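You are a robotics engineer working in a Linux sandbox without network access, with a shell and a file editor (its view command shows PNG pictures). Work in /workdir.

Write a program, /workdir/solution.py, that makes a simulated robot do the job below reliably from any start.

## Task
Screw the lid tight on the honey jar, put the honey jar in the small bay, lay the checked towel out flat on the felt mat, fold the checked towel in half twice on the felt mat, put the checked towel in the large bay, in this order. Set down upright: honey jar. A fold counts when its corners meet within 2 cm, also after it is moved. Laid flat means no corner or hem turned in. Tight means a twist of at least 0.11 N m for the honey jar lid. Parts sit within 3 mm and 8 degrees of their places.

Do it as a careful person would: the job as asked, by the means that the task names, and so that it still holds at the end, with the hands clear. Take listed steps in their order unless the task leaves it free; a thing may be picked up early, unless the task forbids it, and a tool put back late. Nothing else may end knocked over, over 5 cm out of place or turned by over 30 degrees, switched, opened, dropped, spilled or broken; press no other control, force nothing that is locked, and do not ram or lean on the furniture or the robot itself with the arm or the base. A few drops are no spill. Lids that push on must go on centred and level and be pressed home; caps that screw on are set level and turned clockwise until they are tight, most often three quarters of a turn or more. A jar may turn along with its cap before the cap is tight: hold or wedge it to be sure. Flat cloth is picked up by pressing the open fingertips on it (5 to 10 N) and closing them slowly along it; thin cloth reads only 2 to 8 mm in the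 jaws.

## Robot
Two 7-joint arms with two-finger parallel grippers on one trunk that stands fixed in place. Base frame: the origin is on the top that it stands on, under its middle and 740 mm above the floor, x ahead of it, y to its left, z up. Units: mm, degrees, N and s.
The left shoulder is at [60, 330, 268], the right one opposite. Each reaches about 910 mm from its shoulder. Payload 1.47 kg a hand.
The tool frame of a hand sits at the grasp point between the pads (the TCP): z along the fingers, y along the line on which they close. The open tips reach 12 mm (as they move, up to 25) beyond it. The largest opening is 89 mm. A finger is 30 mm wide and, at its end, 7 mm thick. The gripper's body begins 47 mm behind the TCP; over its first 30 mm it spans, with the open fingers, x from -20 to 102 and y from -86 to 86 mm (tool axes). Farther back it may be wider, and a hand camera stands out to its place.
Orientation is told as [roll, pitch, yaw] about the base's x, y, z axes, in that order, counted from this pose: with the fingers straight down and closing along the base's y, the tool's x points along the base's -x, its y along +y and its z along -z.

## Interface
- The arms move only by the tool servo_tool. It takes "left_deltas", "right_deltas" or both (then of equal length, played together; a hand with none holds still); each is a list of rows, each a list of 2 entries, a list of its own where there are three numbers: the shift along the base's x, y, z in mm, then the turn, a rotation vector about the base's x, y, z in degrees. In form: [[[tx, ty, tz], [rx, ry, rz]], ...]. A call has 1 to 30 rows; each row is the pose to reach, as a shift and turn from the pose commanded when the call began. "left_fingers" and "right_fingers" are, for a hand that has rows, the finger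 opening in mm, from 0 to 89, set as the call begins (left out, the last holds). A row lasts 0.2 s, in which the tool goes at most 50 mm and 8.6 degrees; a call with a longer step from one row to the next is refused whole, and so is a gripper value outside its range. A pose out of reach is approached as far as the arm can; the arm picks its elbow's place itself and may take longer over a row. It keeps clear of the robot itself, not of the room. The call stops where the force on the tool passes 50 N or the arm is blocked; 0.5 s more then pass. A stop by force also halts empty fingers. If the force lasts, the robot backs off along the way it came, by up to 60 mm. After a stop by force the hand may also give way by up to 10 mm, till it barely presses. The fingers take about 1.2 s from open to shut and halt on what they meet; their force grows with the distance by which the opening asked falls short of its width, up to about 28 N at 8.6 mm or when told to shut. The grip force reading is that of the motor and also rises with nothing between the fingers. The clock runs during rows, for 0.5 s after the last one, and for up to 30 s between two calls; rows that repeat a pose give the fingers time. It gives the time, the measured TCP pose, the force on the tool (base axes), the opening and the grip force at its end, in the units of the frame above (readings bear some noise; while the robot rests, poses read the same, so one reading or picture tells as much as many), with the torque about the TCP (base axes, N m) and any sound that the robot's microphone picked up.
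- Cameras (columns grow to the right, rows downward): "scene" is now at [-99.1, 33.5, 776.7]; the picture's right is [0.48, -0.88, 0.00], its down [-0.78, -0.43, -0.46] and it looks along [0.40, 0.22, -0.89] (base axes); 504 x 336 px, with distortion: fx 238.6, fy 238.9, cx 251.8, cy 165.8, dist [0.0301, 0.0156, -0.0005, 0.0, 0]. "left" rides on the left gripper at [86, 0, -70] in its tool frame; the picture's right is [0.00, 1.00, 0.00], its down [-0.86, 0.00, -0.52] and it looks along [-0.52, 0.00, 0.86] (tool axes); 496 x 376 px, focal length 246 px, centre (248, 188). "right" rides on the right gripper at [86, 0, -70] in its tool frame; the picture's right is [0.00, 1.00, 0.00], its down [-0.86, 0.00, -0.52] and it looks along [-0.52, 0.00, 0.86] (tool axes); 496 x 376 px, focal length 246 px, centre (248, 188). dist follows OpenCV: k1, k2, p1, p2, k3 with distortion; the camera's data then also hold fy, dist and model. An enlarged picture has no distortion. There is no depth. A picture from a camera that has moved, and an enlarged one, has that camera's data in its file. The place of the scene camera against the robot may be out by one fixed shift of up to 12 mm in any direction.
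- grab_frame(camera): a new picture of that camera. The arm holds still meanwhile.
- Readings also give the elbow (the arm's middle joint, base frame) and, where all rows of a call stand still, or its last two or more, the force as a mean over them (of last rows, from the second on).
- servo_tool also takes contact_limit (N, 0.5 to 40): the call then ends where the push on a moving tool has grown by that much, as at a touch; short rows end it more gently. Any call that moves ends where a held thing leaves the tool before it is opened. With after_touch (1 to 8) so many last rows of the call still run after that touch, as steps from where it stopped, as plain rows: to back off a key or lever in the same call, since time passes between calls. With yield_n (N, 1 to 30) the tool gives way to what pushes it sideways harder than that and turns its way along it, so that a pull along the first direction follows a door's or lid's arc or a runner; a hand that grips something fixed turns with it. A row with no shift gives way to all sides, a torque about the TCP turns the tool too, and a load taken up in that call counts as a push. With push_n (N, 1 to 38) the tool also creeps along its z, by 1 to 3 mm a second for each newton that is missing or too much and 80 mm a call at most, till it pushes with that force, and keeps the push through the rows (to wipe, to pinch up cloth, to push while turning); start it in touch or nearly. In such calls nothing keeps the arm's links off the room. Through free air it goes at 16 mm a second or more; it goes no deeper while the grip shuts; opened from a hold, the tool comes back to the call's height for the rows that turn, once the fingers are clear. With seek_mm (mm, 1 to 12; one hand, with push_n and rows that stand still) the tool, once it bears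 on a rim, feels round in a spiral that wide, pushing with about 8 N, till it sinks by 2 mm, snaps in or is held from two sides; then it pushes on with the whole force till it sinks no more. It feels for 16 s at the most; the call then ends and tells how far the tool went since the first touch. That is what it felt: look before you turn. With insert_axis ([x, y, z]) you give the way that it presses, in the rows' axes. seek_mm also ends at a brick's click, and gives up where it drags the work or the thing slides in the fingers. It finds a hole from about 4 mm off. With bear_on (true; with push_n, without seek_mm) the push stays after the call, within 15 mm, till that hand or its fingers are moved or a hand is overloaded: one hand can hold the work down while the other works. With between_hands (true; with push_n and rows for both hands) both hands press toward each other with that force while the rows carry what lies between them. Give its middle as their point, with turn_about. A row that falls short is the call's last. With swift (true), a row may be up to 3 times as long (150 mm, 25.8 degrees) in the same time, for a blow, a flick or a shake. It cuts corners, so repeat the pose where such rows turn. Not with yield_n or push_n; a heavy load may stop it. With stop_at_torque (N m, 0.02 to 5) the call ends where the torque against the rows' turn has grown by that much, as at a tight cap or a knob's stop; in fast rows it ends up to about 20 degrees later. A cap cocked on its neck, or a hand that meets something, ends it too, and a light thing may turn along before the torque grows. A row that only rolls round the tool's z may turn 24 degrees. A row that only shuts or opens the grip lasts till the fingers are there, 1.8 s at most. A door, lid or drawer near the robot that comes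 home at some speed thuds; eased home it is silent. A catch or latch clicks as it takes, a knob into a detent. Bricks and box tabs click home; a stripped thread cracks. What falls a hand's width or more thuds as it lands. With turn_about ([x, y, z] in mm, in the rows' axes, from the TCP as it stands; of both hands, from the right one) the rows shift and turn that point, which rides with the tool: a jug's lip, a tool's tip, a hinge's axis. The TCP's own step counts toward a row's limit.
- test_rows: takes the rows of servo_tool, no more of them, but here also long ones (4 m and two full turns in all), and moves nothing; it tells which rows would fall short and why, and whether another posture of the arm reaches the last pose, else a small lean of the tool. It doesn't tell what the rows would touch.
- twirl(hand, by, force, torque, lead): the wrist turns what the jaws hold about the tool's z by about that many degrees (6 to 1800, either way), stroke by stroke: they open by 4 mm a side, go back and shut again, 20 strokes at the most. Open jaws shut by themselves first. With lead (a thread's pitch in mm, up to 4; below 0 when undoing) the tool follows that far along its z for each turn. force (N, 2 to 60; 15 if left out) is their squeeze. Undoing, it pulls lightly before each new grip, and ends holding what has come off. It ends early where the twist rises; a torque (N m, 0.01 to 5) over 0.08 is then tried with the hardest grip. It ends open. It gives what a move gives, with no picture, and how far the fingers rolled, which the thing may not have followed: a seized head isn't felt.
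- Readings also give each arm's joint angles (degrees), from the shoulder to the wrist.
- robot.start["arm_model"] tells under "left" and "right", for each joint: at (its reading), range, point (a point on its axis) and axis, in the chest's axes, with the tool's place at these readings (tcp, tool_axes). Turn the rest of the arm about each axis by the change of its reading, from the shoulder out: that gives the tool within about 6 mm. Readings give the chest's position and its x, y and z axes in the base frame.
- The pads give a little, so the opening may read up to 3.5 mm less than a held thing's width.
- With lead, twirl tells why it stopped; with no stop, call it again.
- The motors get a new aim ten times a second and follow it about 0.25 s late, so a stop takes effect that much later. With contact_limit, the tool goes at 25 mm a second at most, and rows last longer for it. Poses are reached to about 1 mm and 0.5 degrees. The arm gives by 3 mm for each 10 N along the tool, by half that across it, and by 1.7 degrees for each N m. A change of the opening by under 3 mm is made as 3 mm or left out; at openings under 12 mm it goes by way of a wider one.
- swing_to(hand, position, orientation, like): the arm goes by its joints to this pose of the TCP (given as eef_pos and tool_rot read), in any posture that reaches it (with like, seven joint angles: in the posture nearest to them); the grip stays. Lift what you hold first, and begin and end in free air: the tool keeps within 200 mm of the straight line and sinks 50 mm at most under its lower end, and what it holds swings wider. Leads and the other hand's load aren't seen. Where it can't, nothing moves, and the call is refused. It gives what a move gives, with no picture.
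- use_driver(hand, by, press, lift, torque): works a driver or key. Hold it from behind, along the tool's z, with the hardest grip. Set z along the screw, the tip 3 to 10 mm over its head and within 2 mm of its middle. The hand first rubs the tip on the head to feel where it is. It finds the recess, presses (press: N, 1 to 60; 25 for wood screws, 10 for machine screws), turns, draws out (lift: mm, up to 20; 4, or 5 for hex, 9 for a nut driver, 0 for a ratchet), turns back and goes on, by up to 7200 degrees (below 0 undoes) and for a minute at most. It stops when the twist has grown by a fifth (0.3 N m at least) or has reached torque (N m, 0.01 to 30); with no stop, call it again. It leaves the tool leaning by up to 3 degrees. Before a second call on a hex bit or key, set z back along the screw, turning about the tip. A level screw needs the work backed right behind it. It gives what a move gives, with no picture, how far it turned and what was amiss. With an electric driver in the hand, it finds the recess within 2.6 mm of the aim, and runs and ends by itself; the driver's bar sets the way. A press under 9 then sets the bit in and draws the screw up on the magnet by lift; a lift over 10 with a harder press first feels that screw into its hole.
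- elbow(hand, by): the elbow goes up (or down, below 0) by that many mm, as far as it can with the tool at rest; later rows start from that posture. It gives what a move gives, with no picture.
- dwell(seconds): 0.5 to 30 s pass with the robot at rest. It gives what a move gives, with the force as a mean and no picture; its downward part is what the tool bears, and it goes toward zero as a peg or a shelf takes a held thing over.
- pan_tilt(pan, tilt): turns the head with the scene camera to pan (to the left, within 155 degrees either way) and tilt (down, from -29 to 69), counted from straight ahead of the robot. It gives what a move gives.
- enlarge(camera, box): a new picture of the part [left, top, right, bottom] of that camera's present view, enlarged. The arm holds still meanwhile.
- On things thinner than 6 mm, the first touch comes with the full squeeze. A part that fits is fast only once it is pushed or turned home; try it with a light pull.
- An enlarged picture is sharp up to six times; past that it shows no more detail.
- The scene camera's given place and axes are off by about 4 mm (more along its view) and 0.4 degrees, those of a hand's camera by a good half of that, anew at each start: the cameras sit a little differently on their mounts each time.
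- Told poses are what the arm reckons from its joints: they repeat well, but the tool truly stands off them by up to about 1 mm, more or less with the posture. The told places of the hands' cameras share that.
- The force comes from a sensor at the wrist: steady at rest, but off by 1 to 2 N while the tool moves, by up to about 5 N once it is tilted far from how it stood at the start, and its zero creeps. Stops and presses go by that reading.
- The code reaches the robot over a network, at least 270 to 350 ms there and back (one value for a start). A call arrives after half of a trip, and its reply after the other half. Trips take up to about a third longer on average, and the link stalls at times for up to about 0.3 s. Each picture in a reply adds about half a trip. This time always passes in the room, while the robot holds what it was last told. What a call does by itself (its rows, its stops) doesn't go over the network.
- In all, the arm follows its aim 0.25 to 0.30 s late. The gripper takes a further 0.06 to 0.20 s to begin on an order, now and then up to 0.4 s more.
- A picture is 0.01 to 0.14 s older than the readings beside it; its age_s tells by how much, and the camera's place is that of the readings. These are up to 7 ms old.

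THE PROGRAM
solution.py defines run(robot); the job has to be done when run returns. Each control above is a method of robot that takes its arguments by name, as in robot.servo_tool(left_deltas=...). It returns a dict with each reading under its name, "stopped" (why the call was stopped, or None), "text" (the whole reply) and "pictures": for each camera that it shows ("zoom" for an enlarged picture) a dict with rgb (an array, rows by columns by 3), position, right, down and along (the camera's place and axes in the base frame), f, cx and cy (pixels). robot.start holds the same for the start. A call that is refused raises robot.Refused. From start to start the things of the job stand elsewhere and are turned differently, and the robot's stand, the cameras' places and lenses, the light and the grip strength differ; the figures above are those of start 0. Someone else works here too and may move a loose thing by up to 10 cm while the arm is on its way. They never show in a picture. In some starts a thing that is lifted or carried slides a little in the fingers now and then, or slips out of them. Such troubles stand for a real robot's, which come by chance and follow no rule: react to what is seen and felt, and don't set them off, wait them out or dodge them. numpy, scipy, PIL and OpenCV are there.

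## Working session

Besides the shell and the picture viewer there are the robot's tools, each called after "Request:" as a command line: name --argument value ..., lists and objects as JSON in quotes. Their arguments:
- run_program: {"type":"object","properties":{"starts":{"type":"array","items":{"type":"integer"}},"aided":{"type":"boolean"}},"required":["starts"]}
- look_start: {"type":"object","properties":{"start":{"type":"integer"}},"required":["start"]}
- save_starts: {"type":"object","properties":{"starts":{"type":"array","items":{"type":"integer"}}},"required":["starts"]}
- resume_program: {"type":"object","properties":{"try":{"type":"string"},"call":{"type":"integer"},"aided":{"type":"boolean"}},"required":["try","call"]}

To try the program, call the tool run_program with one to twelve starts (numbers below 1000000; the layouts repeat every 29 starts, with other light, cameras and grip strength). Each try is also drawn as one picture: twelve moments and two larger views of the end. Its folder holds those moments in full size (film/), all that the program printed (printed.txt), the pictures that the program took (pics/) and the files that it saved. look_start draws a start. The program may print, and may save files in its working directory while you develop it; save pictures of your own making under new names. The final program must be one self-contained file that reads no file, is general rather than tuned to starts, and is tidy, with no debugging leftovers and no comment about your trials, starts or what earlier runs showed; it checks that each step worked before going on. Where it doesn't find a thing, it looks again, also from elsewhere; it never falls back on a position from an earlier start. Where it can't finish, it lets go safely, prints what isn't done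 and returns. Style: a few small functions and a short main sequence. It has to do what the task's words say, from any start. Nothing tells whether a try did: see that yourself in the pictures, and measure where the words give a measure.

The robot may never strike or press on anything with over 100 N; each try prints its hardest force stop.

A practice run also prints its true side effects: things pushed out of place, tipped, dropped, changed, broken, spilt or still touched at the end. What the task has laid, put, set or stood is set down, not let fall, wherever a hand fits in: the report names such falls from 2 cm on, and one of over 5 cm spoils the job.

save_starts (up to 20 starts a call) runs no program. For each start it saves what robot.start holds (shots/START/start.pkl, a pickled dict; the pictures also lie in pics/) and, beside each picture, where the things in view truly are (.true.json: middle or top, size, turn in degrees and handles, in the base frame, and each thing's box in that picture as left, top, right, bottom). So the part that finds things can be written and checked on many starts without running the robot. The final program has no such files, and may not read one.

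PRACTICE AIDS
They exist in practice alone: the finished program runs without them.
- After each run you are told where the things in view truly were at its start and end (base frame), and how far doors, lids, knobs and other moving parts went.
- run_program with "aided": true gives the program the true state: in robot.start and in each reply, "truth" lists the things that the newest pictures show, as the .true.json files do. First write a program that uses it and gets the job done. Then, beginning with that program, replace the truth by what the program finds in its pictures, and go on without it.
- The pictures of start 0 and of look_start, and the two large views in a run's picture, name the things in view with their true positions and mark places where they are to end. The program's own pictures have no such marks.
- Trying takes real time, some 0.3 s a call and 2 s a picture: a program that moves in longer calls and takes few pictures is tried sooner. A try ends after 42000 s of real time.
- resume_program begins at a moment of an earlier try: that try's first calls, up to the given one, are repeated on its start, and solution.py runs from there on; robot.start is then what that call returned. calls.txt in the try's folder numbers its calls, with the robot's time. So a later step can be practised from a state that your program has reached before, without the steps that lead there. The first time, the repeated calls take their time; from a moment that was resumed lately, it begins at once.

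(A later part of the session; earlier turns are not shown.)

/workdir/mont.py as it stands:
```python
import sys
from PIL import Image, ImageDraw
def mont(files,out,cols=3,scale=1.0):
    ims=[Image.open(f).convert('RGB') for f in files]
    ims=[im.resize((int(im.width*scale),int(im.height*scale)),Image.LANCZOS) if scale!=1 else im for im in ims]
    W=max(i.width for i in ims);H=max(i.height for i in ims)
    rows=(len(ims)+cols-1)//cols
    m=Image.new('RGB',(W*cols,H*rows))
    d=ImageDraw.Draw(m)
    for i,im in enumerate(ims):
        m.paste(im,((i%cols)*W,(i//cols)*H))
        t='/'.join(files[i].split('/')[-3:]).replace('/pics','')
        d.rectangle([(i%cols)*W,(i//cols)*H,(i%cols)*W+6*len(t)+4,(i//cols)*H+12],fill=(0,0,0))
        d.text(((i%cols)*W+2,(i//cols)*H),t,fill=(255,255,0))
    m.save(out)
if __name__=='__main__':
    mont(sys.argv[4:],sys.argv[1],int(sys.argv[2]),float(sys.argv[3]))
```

Request:
run_program --starts '[0,1,2,3,4,5,6,7,8,9,10,11]' --aided true

```text
start 0: the program ran to its end; ended at 103 s after 58 calls; force stops 0; side effects: none; picture: runs/014_start0/film.png
truly, at the start (base frame, mm): honey jar middle [308.0, -256.0, 31.0], turned 144.0 degrees; honey jar lid middle [220.0, -149.0, 6.0], turned -164.0 degrees; small bay top [427.0, 635.0, 6.0], turned 90.0 degrees; checked towel middle [311.0, 246.0, 26.0], its own corners [[180.0, 213.0, 10.0], [265.0, 282.0, 4.0], [422.0, 248.0, 7.0], [371.0, 202.0, 22.0]], 28% lying open; felt mat top [265.0, 210.0, 3.0], turned 90.0 degrees; gift tray middle [275.0, 635.0, 20.0], turned -90.0 degrees
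truly, at the end (base frame, mm): honey jar middle [428.0, 634.0, 37.0], turned 172.0 degrees; honey jar lid middle [428.0, 634.0, 64.0], turned -37.0 degrees; small bay top [427.0, 635.0, 6.0], turned 90.0 degrees; checked towel middle [311.0, 246.0, 26.0], its own corners [[180.0, 213.0, 10.0], [265.0, 282.0, 4.0], [422.0, 248.0, 7.0], [371.0, 202.0, 22.0]], 28% lying open; felt mat top [265.0, 210.0, 3.0], turned 90.0 degrees; large bay top [230.0, 635.0, 6.0], turned 90.0 degrees

start 1: the program ran to its end; ended at 100 s after 58 calls; force stops 0; side effects: none; picture: runs/014_start1/film.png
truly, at the start (base frame, mm): honey jar middle [455.0, -221.0, 31.0], turned 24.0 degrees; honey jar lid middle [311.0, -265.0, 6.0], turned -162.0 degrees; small bay top [427.0, 535.0, 6.0], turned 90.0 degrees; checked towel middle [233.0, 183.0, 25.0], its own corners [[122.0, 91.0, 6.0], [175.0, 202.0, 4.0], [320.0, 235.0, 4.0], [378.0, 124.0, 4.0]], 28% lying open; felt mat top [265.0, 110.0, 3.0], turned 90.0 degrees; gift tray middle [275.0, 535.0, 20.0], turned -90.0 degrees
truly, at the end (base frame, mm): honey jar middle [427.0, 536.0, 37.0], turned 52.0 degrees; honey jar lid middle [427.0, 536.0, 64.0], turned -33.0 degrees; small bay top [427.0, 535.0, 6.0], turned 90.0 degrees; checked towel middle [233.0, 183.0, 25.0], its own corners [[122.0, 91.0, 6.0], [175.0, 202.0, 4.0], [320.0, 235.0, 4.0], [378.0, 124.0, 4.0]], 28% lying open; felt mat top [265.0, 110.0, 3.0], turned 90.0 degrees; large bay top [230.0, 535.0, 6.0], turned 90.0 degrees

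start 2: the program ran to its end; ended at 117 s after 66 calls; force stops 0; side effects: none; picture: runs/014_start2/film.png
truly, at the start (base frame, mm): honey jar middle [203.0, -225.0, 31.0], turned -80.0 degrees; honey jar lid middle [373.0, -234.0, 6.0], turned 128.0 degrees; small bay top [427.0, 535.0, 6.0], turned 90.0 degrees; checked towel middle [244.0, 157.0, 24.0], its own corners [[109.0, 134.0, 12.0], [196.0, 207.0, 4.0], [356.0, 174.0, 4.0], [263.0, 82.0, 14.0]], 27% lying open; felt mat top [265.0, 110.0, 3.0], turned 90.0 degrees; gift tray middle [275.0, 535.0, 20.0], turned -90.0 degrees
truly, at the end (base frame, mm): honey jar middle [428.0, 535.0, 37.0], turned -51.0 degrees; honey jar lid middle [428.0, 535.0, 64.0], turned -104.0 degrees; small bay top [427.0, 535.0, 6.0], turned 90.0 degrees; checked towel middle [244.0, 157.0, 24.0], its own corners [[109.0, 134.0, 12.0], [196.0, 207.0, 4.0], [356.0, 174.0, 4.0], [263.0, 82.0, 14.0]], 27% lying open; felt mat top [265.0, 110.0, 3.0], turned 90.0 degrees; large bay top [230.0, 535.0, 6.0], turned 90.0 degrees

start 3: the program ran to its end; ended at 102 s after 58 calls; force stops 0; side effects: none; picture: runs/014_start3/film.png
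truly, at the start (base frame, mm): honey jar middle [442.0, -174.0, 31.0], turned -157.0 degrees; honey jar lid middle [188.0, -174.0, 6.0], turned -61.0 degrees; small bay top [477.0, 585.0, 6.0], turned 90.0 degrees; checked towel middle [339.0, 221.0, 26.0], its own corners [[237.0, 115.0, 5.0], [281.0, 251.0, 4.0], [437.0, 284.0, 4.0], [399.0, 149.0, 22.0]], 25% lying open; felt mat top [315.0, 160.0, 3.0], turned 90.0 degrees; large bay top [280.0, 585.0, 6.0], turned 90.0 degrees; gift tray middle [325.0, 585.0, 20.0], turned -90.0 degrees
truly, at the end (base frame, mm): honey jar middle [478.0, 585.0, 37.0], turned -129.0 degrees; honey jar lid middle [478.0, 585.0, 64.0], turned 67.0 degrees; small bay top [477.0, 585.0, 6.0], turned 90.0 degrees; checked towel middle [339.0, 221.0, 26.0], its own corners [[237.0, 115.0, 5.0], [281.0, 251.0, 4.0], [437.0, 284.0, 4.0], [399.0, 149.0, 22.0]], 25% lying open; felt mat top [315.0, 160.0, 3.0], turned 90.0 degrees; large bay top [280.0, 585.0, 6.0], turned 90.0 degrees

start 4: the program ran to its end; ended at 113 s after 66 calls; force stops 0; side effects: none; picture: runs/014_start4/film.png
truly, at the start (base frame, mm): honey jar middle [177.0, -198.0, 31.0], turned 28.0 degrees; honey jar lid middle [354.0, -243.0, 6.0], turned 29.0 degrees; small bay top [477.0, 585.0, 6.0], turned 90.0 degrees; checked towel middle [368.0, 128.0, 25.0], its own corners [[231.0, 103.0, 11.0], [325.0, 172.0, 4.0], [457.0, 140.0, 4.0], [394.0, 41.0, 4.0]], 25% lying open; felt mat top [315.0, 160.0, 3.0], turned 90.0 degrees; large bay top [280.0, 585.0, 6.0], turned 90.0 degrees; gift tray middle [325.0, 585.0, 20.0], turned -90.0 degrees
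truly, at the end (base frame, mm): honey jar middle [477.0, 585.0, 37.0], turned 55.0 degrees; honey jar lid middle [477.0, 585.0, 64.0], turned 157.0 degrees; small bay top [477.0, 585.0, 6.0], turned 90.0 degrees; checked towel middle [368.0, 128.0, 25.0], its own corners [[231.0, 103.0, 11.0], [325.0, 172.0, 4.0], [457.0, 140.0, 4.0], [394.0, 41.0, 4.0]], 25% lying open; felt mat top [315.0, 160.0, 3.0], turned 90.0 degrees; large bay top [280.0, 585.0, 6.0], turned 90.0 degrees

start 5: the program ran to its end; ended at 106 s after 58 calls; force stops 0; side effects: none; picture: runs/014_start5/film.png
truly, at the start (base frame, mm): honey jar middle [412.0, -234.0, 31.0], turned -64.0 degrees; honey jar lid middle [390.0, -146.0, 6.0], turned -106.0 degrees; small bay top [477.0, 585.0, 6.0], turned 90.0 degrees; checked towel middle [347.0, 233.0, 24.0], its own corners [[257.0, 125.0, 4.0], [292.0, 246.0, 4.0], [417.0, 311.0, 22.0], [489.0, 189.0, 4.0]], 27% lying open; felt mat top [315.0, 160.0, 3.0], turned 90.0 degrees; large bay top [280.0, 585.0, 6.0], turned 90.0 degrees; gift tray middle [325.0, 585.0, 20.0], turned -90.0 degrees
truly, at the end (base frame, mm): honey jar middle [478.0, 585.0, 37.0], turned -32.0 degrees; honey jar lid middle [478.0, 585.0, 64.0], turned 24.0 degrees; small bay top [477.0, 585.0, 6.0], turned 90.0 degrees; checked towel middle [347.0, 233.0, 24.0], its own corners [[257.0, 125.0, 4.0], [292.0, 246.0, 4.0], [417.0, 311.0, 22.0], [489.0, 189.0, 4.0]], 27% lying open; felt mat top [315.0, 160.0, 3.0], turned 90.0 degrees; large bay top [280.0, 585.0, 6.0], turned 90.0 degrees

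start 6: the program ran to its end; ended at 98 s after 58 calls; force stops 0; side effects: none; picture: runs/014_start6/film.png
truly, at the start (base frame, mm): honey jar middle [435.0, -250.0, 31.0], turned 1.0 degrees; honey jar lid middle [167.0, -214.0, 6.0], turned 3.0 degrees; small bay top [477.0, 585.0, 6.0], turned 90.0 degrees; checked towel middle [317.0, 205.0, 25.0], its own corners [[242.0, 91.0, 4.0], [272.0, 225.0, 4.0], [409.0, 278.0, 4.0], [403.0, 172.0, 4.0]], 22% lying open; felt mat top [315.0, 160.0, 3.0], turned 90.0 degrees; large bay top [280.0, 585.0, 6.0], turned 90.0 degrees; gift tray middle [325.0, 585.0, 20.0], turned -90.0 degrees
truly, at the end (base frame, mm): honey jar middle [478.0, 584.0, 37.0], turned 29.0 degrees; honey jar lid middle [478.0, 584.0, 64.0], turned 132.0 degrees; small bay top [477.0, 585.0, 6.0], turned 90.0 degrees; checked towel middle [317.0, 205.0, 25.0], its own corners [[242.0, 91.0, 4.0], [272.0, 225.0, 4.0], [409.0, 278.0, 4.0], [403.0, 172.0, 4.0]], 22% lying open; felt mat top [315.0, 160.0, 3.0], turned 90.0 degrees; large bay top [280.0, 585.0, 6.0], turned 90.0 degrees

start 7: the program ran to its end; ended at 104 s after 58 calls; force stops 0; side effects: none; picture: runs/014_start7/film.png
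truly, at the start (base frame, mm): honey jar middle [369.0, -211.0, 31.0], turned -61.0 degrees; honey jar lid middle [178.0, -250.0, 6.0], turned 34.0 degrees; small bay top [427.0, 535.0, 6.0], turned 90.0 degrees; checked towel middle [274.0, 190.0, 26.0], its own corners [[141.0, 126.0, 8.0], [233.0, 227.0, 4.0], [380.0, 228.0, 4.0], [352.0, 51.0, 4.0]], 26% lying open; felt mat top [265.0, 110.0, 3.0], turned 90.0 degrees; gift tray middle [275.0, 535.0, 20.0], turned -90.0 degrees
truly, at the end (base frame, mm): honey jar middle [427.0, 536.0, 37.0], turned -30.0 degrees; honey jar lid middle [427.0, 536.0, 64.0], turned 163.0 degrees; small bay top [427.0, 535.0, 6.0], turned 90.0 degrees; checked towel middle [274.0, 190.0, 26.0], its own corners [[141.0, 126.0, 8.0], [233.0, 227.0, 4.0], [380.0, 228.0, 4.0], [352.0, 51.0, 4.0]], 26% lying open; felt mat top [265.0, 110.0, 3.0], turned 90.0 degrees; large bay top [230.0, 535.0, 6.0], turned 90.0 degrees

start 8: the program crashed; ended at 27 s after 17 calls; force stops 1, the hardest at 60 N; side effects: none; picture: runs/014_start8/film.png
truly, at the start (base frame, mm): honey jar middle [231.0, -226.0, 31.0], turned 116.0 degrees; honey jar lid middle [335.0, -233.0, 6.0], turned 162.0 degrees; small bay top [427.0, 535.0, 6.0], turned 90.0 degrees; checked towel middle [236.0, 138.0, 24.0], its own corners [[106.0, 90.0, 8.0], [193.0, 174.0, 4.0], [348.0, 160.0, 12.0], [348.0, 46.0, 4.0]], 26% lying open; felt mat top [265.0, 110.0, 3.0], turned 90.0 degrees; gift tray middle [275.0, 535.0, 20.0], turned -90.0 degrees
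truly, at the end (base frame, mm): honey jar middle [369.0, -290.0, 31.0], turned 116.0 degrees; honey jar lid middle [335.0, -233.0, 6.0], turned 162.0 degrees; small bay top [427.0, 535.0, 6.0], turned 90.0 degrees; checked towel middle [236.0, 138.0, 24.0], its own corners [[106.0, 90.0, 8.0], [193.0, 174.0, 4.0], [348.0, 160.0, 12.0], [348.0, 46.0, 4.0]], 26% lying open; felt mat top [265.0, 110.0, 3.0], turned 90.0 degrees; large bay top [230.0, 535.0, 6.0], turned 90.0 degrees; gift tray middle [275.0, 535.0, 20.0], turned -90.0 degrees
Traceback (most recent call last):
  File "solution.py", line 30, in run
    p,xy=pick('right','honey jar lid',1.5,120)
         ~~~~^^^^^^^^^^^^^^^^^^^^^^^^^^^^^^^^^
  File "solution.py", line 18, in pick
    rig.go(hand,tips_at(low,xy,ztip+55),tips_at(low,xy,ztip),fingers=72)
    ~~~~~~^^^^^^^^^^^^^^^^^^^^^^^^^^^^^^^^^^^^^^^^^^^^^^^^^^^^^^^^^^^^^^
  File "/workdir/runs/014_start8/built.py", line 165, in go
    return self.move({hand: poses}, None if fingers is None else {hand: fingers}, **options)
           ~~~~~~~~~^^^^^^^^^^^^^^^^^^^^^^^^^^^^^^^^^^^^^^^^^^^^^^^^^^^^^^^^^^^^^^^^^^^^^^^^
  File "/workdir/runs/014_start8/built.py", line 153, in move
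    raise Trouble(stopped)
built.Trouble: stopped in row 3 (right hand): the force on the tool passed its limit at 60 N (the readings are from after the stop); the commanded pose is now the measured one

start 9: the program ran to its end; ended at 112 s after 66 calls; force stops 0; side effects: none; picture: runs/014_start9/film.png
truly, at the start (base frame, mm): honey jar middle [185.0, -224.0, 31.0], turned 149.0 degrees; honey jar lid middle [430.0, -226.0, 6.0], turned -54.0 degrees; small bay top [477.0, 585.0, 6.0], turned 90.0 degrees; checked towel middle [293.0, 192.0, 25.0], its own corners [[167.0, 142.0, 12.0], [238.0, 237.0, 4.0], [385.0, 206.0, 4.0], [381.0, 105.0, 4.0]], 25% lying open; felt mat top [315.0, 160.0, 3.0], turned 90.0 degrees; large bay top [280.0, 585.0, 6.0], turned 90.0 degrees; gift tray middle [325.0, 585.0, 20.0], turned -90.0 degrees
truly, at the end (base frame, mm): honey jar middle [477.0, 585.0, 37.0], turned 179.0 degrees; honey jar lid middle [477.0, 585.0, 64.0], turned 75.0 degrees; small bay top [477.0, 585.0, 6.0], turned 90.0 degrees; checked towel middle [293.0, 192.0, 25.0], its own corners [[167.0, 142.0, 12.0], [238.0, 237.0, 4.0], [385.0, 206.0, 4.0], [381.0, 105.0, 4.0]], 25% lying open; felt mat top [315.0, 160.0, 3.0], turned 90.0 degrees; large bay top [280.0, 585.0, 6.0], turned 90.0 degrees

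start 10: the program ran to its end; ended at 115 s after 66 calls; force stops 0; side effects: none; picture: runs/014_start10/film.png
truly, at the start (base frame, mm): honey jar middle [233.0, -311.0, 31.0], turned -116.0 degrees; honey jar lid middle [242.0, -209.0, 6.0], turned -127.0 degrees; small bay top [427.0, 535.0, 6.0], turned 90.0 degrees; checked towel middle [229.0, 156.0, 27.0], its own corners [[117.0, 96.0, 7.0], [178.0, 189.0, 4.0], [331.0, 215.0, 4.0], [274.0, 43.0, 16.0]], 26% lying open; felt mat top [265.0, 110.0, 3.0], turned 90.0 degrees; large bay top [230.0, 535.0, 6.0], turned 90.0 degrees
truly, at the end (base frame, mm): honey jar middle [428.0, 534.0, 37.0], turned -86.0 degrees; honey jar lid middle [428.0, 534.0, 64.0], turned 52.0 degrees; small bay top [427.0, 535.0, 6.0], turned 90.0 degrees; checked towel middle [229.0, 156.0, 27.0], its own corners [[117.0, 96.0, 7.0], [178.0, 189.0, 4.0], [331.0, 215.0, 4.0], [274.0, 43.0, 16.0]], 26% lying open; large bay top [230.0, 535.0, 6.0], turned 90.0 degrees

start 11: the program ran to its end; ended at 104 s after 58 calls; force stops 0; side effects: none; picture: runs/014_start11/film.png
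truly, at the start (base frame, mm): honey jar middle [330.0, -217.0, 31.0], turned -78.0 degrees; honey jar lid middle [196.0, -219.0, 6.0], turned -130.0 degrees; small bay top [477.0, 585.0, 6.0], turned 90.0 degrees; checked towel middle [283.0, 176.0, 27.0], its own corners [[164.0, 118.0, 7.0], [248.0, 214.0, 4.0], [392.0, 237.0, 4.0], [372.0, 94.0, 10.0]], 23% lying open; felt mat top [315.0, 160.0, 3.0], turned 90.0 degrees; large bay top [280.0, 585.0, 6.0], turned 90.0 degrees; gift tray middle [325.0, 585.0, 20.0], turned -90.0 degrees
truly, at the end (base frame, mm): honey jar middle [479.0, 584.0, 37.0], turned -51.0 degrees; honey jar lid middle [479.0, 584.0, 64.0], turned -4.0 degrees; small bay top [477.0, 585.0, 6.0], turned 90.0 degrees; checked towel middle [283.0, 176.0, 27.0], its own corners [[164.0, 118.0, 7.0], [248.0, 214.0, 4.0], [392.0, 237.0, 4.0], [372.0, 94.0, 10.0]], 23% lying open; felt mat top [315.0, 160.0, 3.0], turned 90.0 degrees; large bay top [280.0, 585.0, 6.0], turned 90.0 degrees
```

```bash
cd /workdir && cut -c1-230 runs/014_start0/log.txt | sed -n '1,200p' | grep -v "checked towel" | sed -n '40,150p'
```

```text
      r [ 308.2 -256.6  110. ] [   0    0 -132] F[ 0.1 -0.4 -0.1] T[0.05, 0.01, -0.01] w=65.5/0.1 el[ -37 -407  539] j7=-21
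#17 t=30.6 r=108 swing_to run<<module> 
      r [ 307.2 -255.4  129.7] [ 0  0 -3] F[ 0.2 -0.4 -0.5] T[0.05, 0.03, -0.01] w=65.5/0.1 el[ -43 -435  527] j7=-146
#18 t=30.6 r=110 grab_frame run<<module> camera=right
#19 t=32.4 r=114 servo_tool run<<module> 
      r [ 306.7 -254.6   80.2] [ 0  0 -3] F[-0.2 -0.5 -0.5] T[0.07, -0.03, -0.01] w=65.5/0.1 el[  -6 -410  547] j7=-146
#20 t=34.7 r=120 servo_tool run<<module> right_fingers=0
      r [ 306.6 -254.6   80.5] [ 0  0 -3] F[-0.4 -0.5  0.2] T[0.07, -0.03, -0.01] w=48.8/27.8 el[  -6 -411  547] j7=-146
#21 t=36.0 r=125 servo_tool run<<module> push_n=4 right_fingers=0
      r [ 306.7 -254.6   80.4] [ 0  0 -3] F[-4.5 -2.1  8.8] T[0.08, 0.03, -0.01] w=48.8/27.0 el[  -6 -410  547] j7=-146
#22 t=38.9 r=138 servo_tool run<<module> push_n=4
      r [ 306.8 -254.4   79.1] [   0    0 -144] F[-0.2  0.5  2.9] T[0.0, -0.06, 0.02] w=48.8/27.6 el[ -25 -348  553] j7=-21
      * honey jar [307, -255, 31] yaw=136 tilt=0
      * honey jar lid [307, -255, 60] yaw=56 tilt=0
#23 t=41.8 r=148 servo_tool run<<module> push_n=4
      r [ 306.3 -255.1   77.6] [ 0  0 77] F[-0.3 -0.2  0.8] T[0.05, 0.03, -0.01] w=48.8/27.4 el[ -42 -283  544] j7=102
      * honey jar [306, -255, 31] yaw=114 tilt=0
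      * honey jar lid [306, -255, 58] yaw=-84 tilt=0
#24 t=43.3 r=154 servo_tool run<<module> 
      r [ 306.2 -254.8   87.4] [ 0  0 77] F[ 0.  -0.4 -2.3] T[0.06, 0.0, -0.01] w=48.8/27.4 el[ -54 -283  539] j7=102
      * honey jar [306, -255, 41] yaw=115 tilt=0
      * honey jar lid [306, -255, 68] yaw=-84 tilt=0
#25 t=46.2 r=165 servo_tool run<<module> 
      r [ 349.9 -130.   205.2] [ 0  0 77] F[ 0.   0.3 -2.2] T[-0.05, 0.0, -0.01] w=48.8/27.8 el[ -38 -280  545] j7=120
      * honey jar [350, -130, 159] yaw=115 tilt=0
      * honey jar lid [350, -130, 186] yaw=-84 tilt=0
axes [[ 0.  1.  0.]
 [ 0.  0. -1.]
 [-1.  0. -0.]]
#26 t=49.4 r=179 swing_to run<<module> 
      l [350.  -19.8 209.9] [-34 -90 -56] F[-1.2 -0.4  1.1] T[0.17, 0.02, 0.21] w=88.7/0.0 el[121 307 558] j7=23
      * honey jar [350, -130, 158] yaw=115 tilt=0
#27 t=49.4 r=182 grab_frame run<<module> camera=left
#28 t=51.7 r=190 servo_tool run<<module> left_fingers=80
      l [ 350.  -130.1  149.9] [103 -90 167] F[-1.4 -0.6  0.8] T[0.11, 0.01, 0.23] w=79.9/0.0 el[200 253 519] j7=12
      * honey jar [350, -130, 159] yaw=115 tilt=0
#29 t=51.7 r=192 grab_frame run<<module> camera=scene
      * honey jar [350, -130, 158] yaw=115 tilt=0
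#30 t=54.7 r=203 servo_tool run<<module> left_fingers=0
      l [ 350.3 -130.   150. ] [  71  -90 -161] F[-1.  -0.7  1.2] T[0.14, 0.01, 0.2] w=50.4/27.5 el[200 253 519] j7=12
#31 t=56.0 r=207 dwell run<<module> seconds=0.5
#32 t=57.3 r=213 servo_tool run<<module> right_fingers=0 left_fingers=0
      l [ 350.3 -130.1  150. ] [  72  -90 -162] F[-1.1 -0.7  1.3] T[0.16, 0.01, 0.21] w=50.4/27.1 el[200 253 519] j7=12
      r [ 350.1 -129.9  205. ] [ 0  0 77] F[-0.1  0.1 -2.4] T[-0.04, 0.02, -0.01] w=48.8/27.0 el[ -38 -280  545] j7=120
#33 t=59.3 r=220 servo_tool run<<module> stop_at_torque=0.15
      r [ 350.  -130.1  205.2] [ 0  0 68] F[ 0.6  0.  -2.8] T[0.01, 0.02, -0.16] w=48.8/27.6 el[ -40 -275  543] j7=128
      ! stopped in row 4 (right hand): the torque grew by the amount asked; the commanded pose is now the measured one
      * honey jar [350, -130, 159] yaw=115 tilt=0
      * honey jar lid [350, -130, 186] yaw=-92 tilt=0
#34 t=60.6 r=225 servo_tool run<<module> right_fingers=0 left_fingers=0
      l [ 350.1 -130.2  150.2] [  86  -90 -176] F[-1.4 -0.7  2. ] T[0.16, 0.01, 0.35] w=50.4/27.8 el[200 253 519] j7=12
      r [ 349.9 -130.1  205.1] [ 0  0 68] F[ 0.5  0.1 -3.2] T[0.02, 0.04, -0.16] w=48.8/27.2 el[ -40 -275  543] j7=128
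#35 t=61.9 r=229 servo_tool run<<module> stop_at_torque=0.1
      r [ 349.7 -130.1  205.1] [ 0  0 67] F[ 0.   0.  -3.2] T[0.05, -0.02, -0.17] w=48.8/27.8 el[ -41 -274  543] j7=129
      ! stopped in row 3 (right hand): the torque grew by the amount asked; the commanded pose is now the measured one
      * honey jar [350, -130, 159] yaw=114 tilt=0
      * honey jar lid [350, -130, 186] yaw=-94 tilt=0
#36 t=63.2 r=234 servo_tool run<<module> right_fingers=0 left_fingers=0
      l [ 349.8 -130.3  150.2] [  85  -90 -175] F[-1.5 -0.9  1.7] T[0.13, 0.02, 0.4] w=50.4/27.7 el[200 253 519] j7=12
      r [ 349.6 -130.1  205.1] [ 0  0 67] F[ 0.1  0.  -3.2] T[0.03, 0.01, -0.17] w=48.8/27.7 el[ -41 -275  543] j7=129
      * honey jar lid [350, -130, 186] yaw=-93 tilt=0
#37 t=64.5 r=240 servo_tool run<<module> stop_at_torque=0.1
      r [ 349.4 -130.1  205.1] [ 0  0 65] F[ 0.3  0.  -3.1] T[0.06, 0.02, -0.18] w=48.8/27.0 el[ -41 -274  542] j7=130
      ! stopped in row 3 (right hand): the torque grew by the amount asked; the commanded pose is now the measured one
      * honey jar [349, -130, 159] yaw=114 tilt=0
      * honey jar lid [349, -130, 186] yaw=-95 tilt=0
#38 t=65.8 r=246 servo_tool run<<module> right_fingers=0 left_fingers=0
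      l [ 349.5 -130.4  150.3] [  90  -90 -180] F[-1.5 -1.2  1.9] T[0.14, 0.01, 0.41] w=50.4/27.7 el[200 253 519] j7=13
      r [ 349.4 -130.2  205.2] [ 0  0 66] F[ 0.3  0.  -3.3] T[0.04, 0.03, -0.18] w=48.8/27.2 el[ -41 -274  542] j7=130
#39 t=67.5 r=251 servo_tool run<<module> left_fingers=80
      l [ 348.9 -130.4  149.8] [  36  -90 -127] F[-1.5 -0.7  1.1] T[0.14, 0.02, 0.26] w=79.6/0.1 el[201 253 519] j7=13
      * honey jar lid [349, -130, 186] yaw=-94 tilt=0
#40 t=69.5 r=258 servo_tool run<<module> 
      l [350.4   0.3 209.6] [  7 -90 -97] F[-1.2 -0.6  1.1] T[0.14, 0.01, 0.22] w=79.6/0.1 el[117 312 560] j7=23
#41 t=71.0 r=265 servo_tool run<<module> 
      r [ 348.7 -129.8   84.3] [ 0  0 66] F[-0.2 -0.9 -3. ] T[0.13, -0.02, -0.01] w=48.8/27.2 el[  42 -280  561] j7=136
      * honey jar [349, -130, 38] yaw=114 tilt=0
      * honey jar lid [349, -130, 65] yaw=-95 tilt=0
#42 t=72.6 r=271 servo_tool run<<module> contact_limit=3
      r [ 349.4 -130.5   77.4] [ 0  0 66] F[ 0.   0.  -2.1] T[0.0, 0.0, -0.01] w=48.8/27.8 el[  51 -282  562] j7=137
      * honey jar [349, -131, 31] yaw=114 tilt=0
      * honey jar lid [349, -131, 58] yaw=-95 tilt=0
#43 t=74.1 r=275 servo_tool run<<module> right_fingers=72
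      r [ 349.6 -130.3   77.7] [ 0  0 66] F[-0.2 -0.1  0. ] T[0.02, -0.03, 0.0] w=72.0/0.0 el[  51 -282  562] j7=137
      * honey jar [350, -130, 31] yaw=114 tilt=0
      * honey jar lid [350, -130, 58] yaw=-95 tilt=0
#44 t=75.4 r=278 servo_tool run<<module> 
      r [ 349.1 -129.5  149.5] [ 0  0 66] F[-0.4 -0.3 -0.3] T[0.04, -0.06, -0.01] w=72.0/0.1 el[ -15 -274  551] j7=131
#45 t=79.1 r=286 swing_to run<<module> 
      r [ 399.2 -479.9  199.3] [  0   0 160] F[-0.1 -0.4 -0.8] T[0.06, 0.0, -0.01] w=72.0/0.0 el[  26 -318  564] j7=-3
#46 t=82.3 r=295 swing_to pick<run 
      l [ 349.5 -130.3  149.9] [  0   0 122] F[ 0.1  0.7 -0.1] T[-0.11, 0.03, 0.02] w=79.6/0.0 el[140 211 529] j7=1
#47 t=82.3 r=297 grab_frame pick<run camera=left
#48 t=84.5 r=303 servo_tool pick<run left_fingers=72
      l [ 350.3 -130.1   49.2] [  0   0 122] F[ 0.2  0.3 -0.2] T[-0.06, 0.04, 0.02] w=71.6/0.0 el[160 177 503] j7=0
#49 t=86.8 r=310 servo_tool pick<run left_fingers=0
      l [ 350.3 -129.7   48.8] [  0   0 122] F[0.3 0.  0.5] T[0.02, 0.0, 0.01] w=51.7/27.5 el[160 177 503] j7=0
#50 t=92.3 r=335 servo_tool run<<module> 
      l [427.2 635.3 169.4] [   0    0 -180] F[ 0.4 -0.1 -2.2] T[0.02, 0.06, 0.02] w=51.7/26.3 el[145 352 553] j7=-46
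      * honey jar [427, 635, 152] yaw=172 tilt=1
      * honey jar lid [428, 635, 179] yaw=-37 tilt=1
#51 t=92.3 r=338 grab_frame run<<module> camera=left
      * honey jar [427, 634, 151] yaw=172 tilt=1
      * honey jar lid [428, 634, 179] yaw=-37 tilt=1
#52 t=94.4 r=344 servo_tool run<<module> 
      l [427.1 635.4  62.9] [   0    0 -180] F[ 0.3  0.4 -1.9] T[-0.05, 0.04, 0.02] w=51.7/26.8 el[215 350 521] j7=-59
      * honey jar [427, 635, 45] yaw=172 tilt=0
      * honey jar lid [427, 635, 72] yaw=-37 tilt=0
#53 t=96.0 r=351 servo_tool run<<module> contact_limit=2
      l [427.1 634.5  54.8] [  0   0 180] F[ 0.5  0.6 -2.7] T[-0.09, 0.09, 0.02] w=51.7/27.2 el[220 351 518] j7=-60
      * honey jar [427, 634, 37] yaw=172 tilt=0
```

View /workdir/runs/014_start0/film.png

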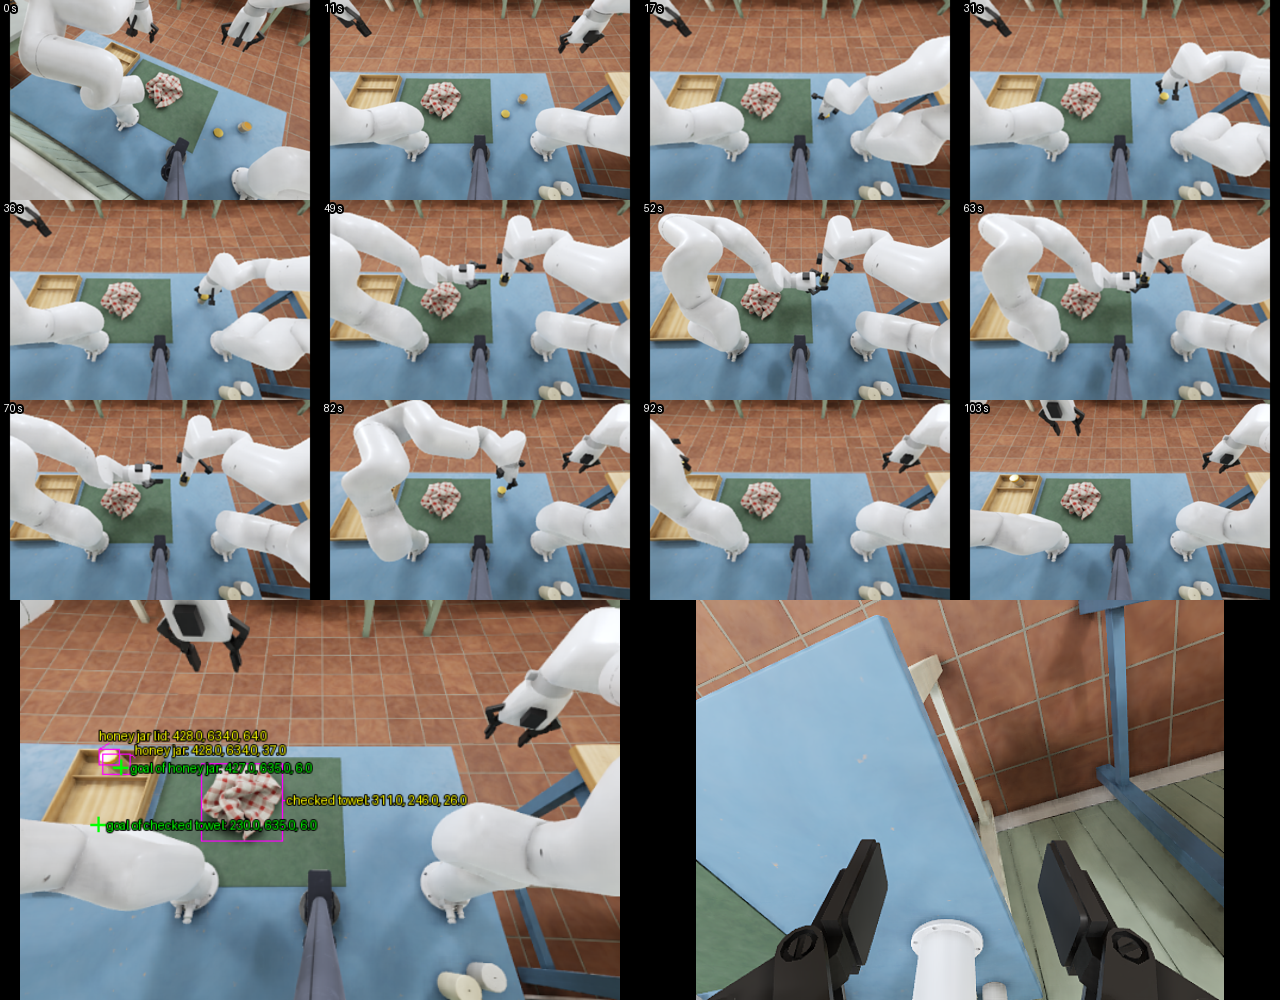

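```bash
cd /workdir && for s in 1 2 3 4 5 6 7 9 10 11; do echo "== $s"; grep -A8 "stop_at_torque" runs/014_start$s/log.txt | grep -E "^      r |honey jar lid|honey jar \[|stopped" | sed -E 's/el\[.*\]//; s/\(right hand\).*//' | cut -c1-130 | awk '!/stopped/' | head -14; done | head -150; grep -h "r=" runs/014_start*/log.txt | grep -E "^#(1|58|66) " | cut -c1-40; ls -l --time-style=full-iso runs/014_start*/log.txt | awk '{print $7,$9}'
```

```text
== 1
      r [ 350.3 -210.7  205.4] [ 0  0 68] F[ 0.4  0.2 -2.7] T[0.0, 0.0, -0.12] w=48.6/27.0  j7=135
      * honey jar lid [350, -210, 186] yaw=-89 tilt=1
      r [ 350.2 -210.7  205.4] [ 0  0 68] F[ 0.6  0.  -3. ] T[0.0, 0.0, -0.11] w=48.6/26.7  j7=135
      r [ 350.1 -210.8  205.4] [ 0  0 66] F[ 0.2  0.1 -2.9] T[0.01, -0.01, -0.13] w=48.6/27.0  j7=136
      * honey jar [350, -211, 159] yaw=-6 tilt=1
      * honey jar lid [350, -210, 186] yaw=-90 tilt=1
      r [ 350.1 -210.8  205.5] [ 0  0 67] F[-0.1  0.1 -2.9] T[0.02, -0.02, -0.15] w=48.6/26.5  j7=135
      * honey jar [349, -211, 159] yaw=-6 tilt=1
      r [ 349.9 -210.8  205.5] [ 0  0 65] F[ 0.1  0.  -2.9] T[0.01, -0.01, -0.13] w=48.6/27.4  j7=137
      * honey jar [349, -211, 159] yaw=-7 tilt=1
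      * honey jar lid [350, -210, 186] yaw=-92 tilt=1
      r [ 349.8 -210.8  205.5] [ 0  0 65] F[ 0.2  0.  -2.8] T[0.01, -0.01, -0.14] w=48.6/27.0  j7=137
      * honey jar lid [349, -210, 186] yaw=-92 tilt=1
== 2
      r [ 350.3 -209.8  204.7] [ 0  0 59] F[-0.4 -0.1 -2.3] T[0.0, 0.01, -0.12] w=47.9/26.6  j7=125
      * honey jar lid [350, -210, 186] yaw=-161 tilt=0
      r [ 350.3 -209.8  204.7] [ 0  0 59] F[ 0.3  0.1 -2.9] T[0.02, -0.01, -0.14] w=47.9/26.3  j7=125
      * honey jar lid [350, -210, 186] yaw=-160 tilt=0
      r [ 350.1 -209.7  204.6] [ 0  0 57] F[ 0.2  0.  -2.7] T[0.02, 0.01, -0.08] w=47.9/26.4  j7=126
      * honey jar lid [350, -210, 186] yaw=-162 tilt=0
      r [ 350.1 -209.8  204.6] [ 0  0 58] F[ 0.3  0.1 -2.9] T[0.02, 0.0, -0.16] w=47.9/26.7  j7=126
      r [ 349.7 -209.7  204.5] [ 0  0 56] F[ 0.6  0.  -2.7] T[0.0, 0.04, -0.16] w=47.9/26.7  j7=128
      * honey jar [350, -210, 159] yaw=-111 tilt=0
      * honey jar lid [350, -210, 186] yaw=-163 tilt=0
      r [ 349.7 -209.8  204.5] [ 0  0 56] F[ 0.3  0.2 -2.7] T[0.01, 0.02, -0.16] w=47.9/26.6  j7=127
== 3
      r [ 350.5 -159.8  205. ] [ 0  0 71] F[ 0.3  0.  -3. ] T[0.07, -0.04, -0.09] w=48.4/21.3  j7=142
      * honey jar [350, -161, 159] yaw=171 tilt=0
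      * honey jar lid [350, -161, 186] yaw=9 tilt=0
      r [ 350.5 -159.8  205.1] [ 0  0 71] F[ 0.2  0.1 -2.9] T[0.05, 0.03, -0.17] w=48.4/21.8  j7=141
      * honey jar lid [350, -161, 186] yaw=10 tilt=0
      r [ 350.2 -159.8  205.1] [ 0  0 70] F[-0.1  0.  -2.8] T[0.08, 0.02, -0.18] w=48.4/21.7  j7=143
      * honey jar [350, -160, 159] yaw=171 tilt=0
      * honey jar lid [350, -161, 186] yaw=8 tilt=0
      r [ 350.4 -159.8  205.3] [ 0  0 70] F[ 0.5 -0.1 -2.9] T[0.05, -0.02, -0.18] w=48.4/21.9  j7=143
      * honey jar [350, -161, 159] yaw=171 tilt=0
      r [ 350.1 -159.7  205.4] [ 0  0 68] F[ 0.1 -0.1 -2.4] T[0.05, 0.03, -0.1] w=48.4/21.5  j7=144
      * honey jar [350, -160, 159] yaw=170 tilt=0
      * honey jar lid [350, -160, 186] yaw=6 tilt=0
      r [ 350.2 -159.9  205.4] [ 0  0 68] F[-0.1 -0.1 -2.6] T[0.04, 0.01, -0.11] w=48.4/20.8  j7=144
== 4
      r [ 350.6 -160.5  205.2] [ 0  0 84] F[ 0.2  0.  -2.8] T[-0.01, -0.03, -0.12] w=48.8/27.2  j7=118
      * honey jar lid [350, -161, 186] yaw=100 tilt=0
      r [ 350.6 -160.6  205.2] [ 0  0 85] F[ 0.   0.2 -3.4] T[0.01, -0.01, -0.15] w=48.8/27.1  j7=117
      * honey jar lid [350, -161, 186] yaw=101 tilt=0
      r [ 350.4 -160.5  205.1] [ 0  0 83] F[ 0.3  0.1 -3.1] T[0.02, 0.0, -0.16] w=48.8/27.5  j7=118
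      * honey jar lid [350, -161, 186] yaw=99 tilt=0
      r [ 350.4 -160.5  205.2] [ 0  0 83] F[ 0.2 -0.1 -3.1] T[0.03, 0.0, -0.15] w=48.8/27.9  j7=118
      r [ 350.3 -160.5  205.2] [ 0  0 82] F[ 0.4  0.  -3.1] T[0.03, 0.02, -0.16] w=48.8/27.3  j7=120
      * honey jar [350, -161, 159] yaw=-5 tilt=0
      * honey jar lid [350, -161, 186] yaw=98 tilt=0
      r [ 350.3 -160.5  205.2] [ 0  0 82] F[ 0.   0.1 -3.3] T[0.01, 0.02, -0.16] w=48.8/27.4  j7=119
== 5
      r [ 350.  -159.8  205. ] [ 0  0 67] F[ 0.4  0.2 -3.6] T[0.01, 0.01, -0.16] w=48.4/27.9  j7=137
      * honey jar lid [350, -160, 186] yaw=-36 tilt=0
      r [ 349.8 -159.8  205. ] [ 0  0 67] F[ 0.2  0.3 -3.5] T[0.01, 0.01, -0.17] w=48.4/27.6  j7=137
      * honey jar lid [350, -160, 186] yaw=-35 tilt=0
      r [ 349.8 -159.8  205.1] [ 0  0 66] F[ 0.4  0.2 -3.1] T[-0.01, 0.02, -0.16] w=48.4/27.5  j7=138
      * honey jar lid [350, -160, 186] yaw=-37 tilt=0
      r [ 349.6 -159.8  205. ] [ 0  0 66] F[ 0.2  0.2 -3.2] T[0.0, 0.0, -0.16] w=48.4/27.1  j7=138
      * honey jar [349, -160, 159] yaw=-95 tilt=0
      * honey jar lid [350, -160, 186] yaw=-36 tilt=0
      r [ 349.4 -159.6  205.2] [ 0  0 64] F[ 0.3  0.5 -3.3] T[-0.04, 0.01, -0.17] w=48.4/27.8  j7=140
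      * honey jar lid [349, -160, 186] yaw=-38 tilt=0
      r [ 349.4 -159.6  205.1] [ 0  0 64] F[ 0.3  0.4 -3.2] T[-0.04, 0.01, -0.16] w=48.4/27.7  j7=140
== 6
      r [ 349.7 -160.4  204.9] [ 0  0 64] F[ 0.   0.  -2.7] T[0.0, 0.02, -0.12] w=48.5/26.8  j7=141
      * honey jar lid [350, -160, 185] yaw=75 tilt=0
      r [ 349.8 -160.3  204.8] [ 0  0 65] F[-0.2  0.1 -2.8] T[0.0, 0.02, -0.16] w=48.5/27.4  j7=141
      r [ 349.6 -160.3  205. ] [ 0  0 64] F[ 0.1  0.2 -3. ] T[-0.01, -0.02, -0.16] w=48.5/27.4  j7=142
      * honey jar lid [350, -160, 185] yaw=74 tilt=0
      r [ 349.5 -160.4  205. ] [ 0  0 64] F[-0.1  0.3 -3.2] T[-0.01, -0.02, -0.17] w=48.5/27.2  j7=141
      * honey jar lid [350, -160, 185] yaw=75 tilt=0
      r [ 349.4 -160.3  205. ] [ 0  0 63] F[ 0.2 -0.1 -3.2] T[0.02, 0.0, -0.15] w=48.5/27.2  j7=142
      * honey jar [349, -160, 158] yaw=-29 tilt=0
      * honey jar lid [350, -160, 185] yaw=73 tilt=0
      r [ 349.3 -160.3  205. ] [ 0  0 63] F[ 0.1  0.  -3.1] T[0.02, -0.01, -0.17] w=48.5/26.9  j7=142
      * honey jar [349, -160, 158] yaw=-30 tilt=0
== 7
      r [ 350.4 -210.3  204.8] [ 0  0 69] F[ 0.7 -0.2 -3.3] T[0.03, 0.04, -0.1] w=48.0/26.8  j7=126
      * honey jar [350, -212, 159] yaw=-93 tilt=1
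      * honey jar lid [350, -211, 186] yaw=102 tilt=1
      r [ 350.3 -210.4  204.8] [ 0  0 70] F[ 0.2  0.  -3.4] T[0.05, 0.03, -0.17] w=48.0/27.3  j7=126
      * honey jar lid [350, -211, 186] yaw=103 tilt=1
      r [ 350.2 -210.3  204.7] [ 0  0 68] F[ 0.4  0.3 -3.2] T[-0.02, 0.02, -0.17] w=48.0/27.0  j7=128
      * honey jar lid [350, -211, 186] yaw=101 tilt=1
      r [ 350.2 -210.3  204.8] [ 0  0 68] F[ 0.   0.4 -3.4] T[-0.02, -0.03, -0.18] w=48.0/26.6  j7=127
      r [ 349.9 -210.2  204.7] [ 0  0 67] F[-0.1 -0.1 -3.3] T[0.08, 0.0, -0.19] w=48.0/26.5  j7=128
      * honey jar [350, -211, 159] yaw=-93 tilt=1
      * honey jar lid [350, -211, 186] yaw=100 tilt=1
      r [ 350.  -210.2  204.8] [ 0  0 67] F[ 0.7 -0.2 -2.8] T[0.04, -0.02, -0.18] w=48.0/27.1  j7=128
      * honey jar [350, -212, 159] yaw=-93 tilt=1
== 9
      r [ 350.2 -159.7  204.9] [ 0  0 85] F[-0.1 -0.2 -2.9] T[0.06, -0.03, -0.12] w=48.4/27.3  j7=117
      * honey jar [350, -159, 158] yaw=119 tilt=0
      * honey jar lid [350, -159, 186] yaw=17 tilt=0
      r [ 350.2 -159.7  204.9] [ 0  0 85] F[ 0.  -0.1 -3.2] T[0.06, -0.02, -0.16] w=48.4/27.0  j7=117
      * honey jar [350, -159, 158] yaw=120 tilt=0
      r [ 350.1 -159.7  205. ] [ 0  0 84] F[-0.1 -0.1 -3.2] T[0.07, -0.03, -0.15] w=48.4/27.4  j7=118
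      * honey jar [350, -159, 158] yaw=119 tilt=0
      * honey jar lid [350, -159, 186] yaw=16 tilt=0
      r [ 350.  -159.7  205. ] [ 0  0 84] F[ 0.1 -0.1 -3.1] T[0.05, -0.02, -0.16] w=48.4/27.7  j7=118
      * honey jar lid [350, -159, 186] yaw=17 tilt=0
      r [ 349.7 -159.5  205. ] [ 0  0 83] F[ 0.1 -0.3 -3.1] T[0.07, -0.03, -0.1] w=48.4/27.6  j7=119
      * honey jar [349, -159, 158] yaw=119 tilt=0
      * honey jar lid [349, -159, 186] yaw=15 tilt=0
      r [ 349.7 -159.6  205. ] [ 0  0 83] F[ 0.2 -0.1 -3.1] T[0.05, -0.02, -0.17] w=48.4/27.0  j7=119
== 10
      r [ 350.3 -210.1  205.2] [ 0  0 54] F[-1.1 -0.1 -2.9] T[0.03, 0.0, -0.17] w=48.4/27.1  j7=137
      * honey jar [350, -210, 158] yaw=-147 tilt=0
      * honey jar lid [350, -210, 185] yaw=-8 tilt=0
      r [ 350.3 -210.1  205.2] [ 0  0 54] F[-0.3  0.  -3.2] T[0.03, -0.05, -0.15] w=48.4/27.3  j7=136
      r [ 350.2 -209.9  205.2] [ 0  0 53] F[ 0.2  0.1 -2.9] T[-0.01, -0.03, -0.17] w=48.4/27.7  j7=137
      * honey jar lid [350, -210, 185] yaw=-9 tilt=0
      r [ 350.2 -209.9  205.2] [ 0  0 53] F[ 0.   0.  -2.9] T[0.01, -0.04, -0.16] w=48.4/27.2  j7=137
      r [ 350.  -209.9  205.2] [ 0  0 52] F[ 0.   0.1 -2.9] T[0.0, -0.03, -0.19] w=48.4/26.8  j7=138
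      * honey jar [350, -210, 158] yaw=-148 tilt=0
      * honey jar lid [350, -210, 185] yaw=-10 tilt=0
      r [ 349.9 -209.9  205.2] [ 0  0 52] F[ 0.1  0.1 -2.9] T[0.01, -0.03, -0.18] w=48.4/27.6  j7=138
== 11
      r [ 350.3 -160.   204.6] [ 0  0 74] F[ 0.1 -0.2 -2.9] T[0.07, -0.02, -0.12] w=48.3/27.3  j7=125
      * honey jar lid [350, -159, 185] yaw=-61 tilt=0
      r [ 350.2 -160.   204.6] [ 0  0 74] F[ 0.1 -0.1 -3.2] T[0.06, 0.01, -0.16] w=48.3/26.8  j7=125
      * honey jar lid [350, -159, 185] yaw=-60 tilt=0
      r [ 350.  -160.   204.7] [ 0  0 72] F[ 0.  -0.2 -2.8] T[0.07, 0.02, -0.09] w=48.3/27.1  j7=126
      * honey jar lid [350, -159, 185] yaw=-62 tilt=0
      r [ 350.1 -160.   204.7] [ 0  0 73] F[ 0.1 -0.2 -2.9] T[0.09, 0.04, -0.16] w=48.3/27.0  j7=126
      * honey jar lid [350, -160, 185] yaw=-62 tilt=0
      r [ 349.9 -160.   204.7] [ 0  0 71] F[ 0.4  0.  -3.2] T[0.05, 0.03, -0.18] w=48.3/27.4  j7=127
      * honey jar [350, -159, 158] yaw=-111 tilt=0
      * honey jar lid [350, -159, 185] yaw=-63 tilt=0
      r [ 349.9 -160.   204.8] [ 0  0 71] F[ 0.  -0.4 -3. ] T[0.08, -0.03, -0.17] w=48.3/26.6  j7=127
      * honey jar lid [350, -159, 186] yaw=-63 tilt=0
#1 t=1.8 r=5 pan_tilt run<<module> pan=0
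#58 t=102.1 r=372 grab_frame run<<module
#1 t=1.9 r=6 pan_tilt run<<module> pan=0
#58 t=99.2 r=350 grab_frame run<<module>
#1 t=1.8 r=5 pan_tilt run<<module> pan=0
#58 t=104.1 r=385 servo_tool run<<module
#66 t=114.6 r=426 grab_frame run<<module
#1 t=1.8 r=5 pan_tilt run<<module> pan=0
#58 t=103.8 r=386 grab_frame run<<module
#1 t=1.8 r=5 pan_tilt run<<module> pan=0
#58 t=106.3 r=401 servo_tool run<<module
#66 t=116.8 r=441 grab_frame run<<module
#1 t=1.9 r=6 pan_tilt run<<module> pan=0
#58 t=100.9 r=383 grab_frame run<<module
#1 t=2.0 r=6 pan_tilt run<<module> pan=0
#58 t=102.1 r=373 servo_tool run<<module
#66 t=112.5 r=410 grab_frame run<<module
#1 t=1.8 r=5 pan_tilt run<<module> pan=0
#58 t=105.5 r=394 grab_frame run<<module
#1 t=1.7 r=5 pan_tilt run<<module> pan=0
#58 t=97.6 r=373 grab_frame run<<module>
#1 t=1.8 r=5 pan_tilt run<<module> pan=0
#58 t=103.4 r=396 grab_frame run<<module
#1 t=1.9 r=5 pan_tilt run<<module> pan=0
#1 t=1.9 r=5 pan_tilt run<<module> pan=0
#58 t=101.2 r=399 servo_tool run<<module
#66 t=111.4 r=434 grab_frame run<<module
03:44:04.356708963 runs/014_start0/log.txt
03:43:46.944709745 runs/014_start1/log.txt
03:44:21.348708200 runs/014_start10/log.txt
03:44:17.868708356 runs/014_start11/log.txt
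03:45:14.488705814 runs/014_start2/log.txt
03:44:20.016708260 runs/014_start3/log.txt
03:44:47.200707039 runs/014_start4/log.txt
03:43:50.092709604 runs/014_start5/log.txt
03:43:28.484710574 runs/014_start6/log.txt
03:43:47.724709710 runs/014_start7/log.txt
03:38:46.940723218 runs/014_start8/log.txt
03:44:25.660708006 runs/014_start9/log.txt
```

```bash
cd /workdir && ls runs/014_start2/my && python3 mont.py tmp/m.png 4 0.75 $(ls runs/014_start2/my/*.png)
```

```text
003_left.json
003_left.png
005_scene.json
005_scene.png
006_zoom.json
006_zoom.png
008_right.json
008_right.png
016_right.json
016_right.png
020_right.json
020_right.png
026_right.json
026_right.png
035_left.json
035_left.png
037_scene.json
037_scene.png
055_left.json
055_left.png
059_left.json
059_left.png
064_left.json
064_left.png
066_left.json
066_left.png
```

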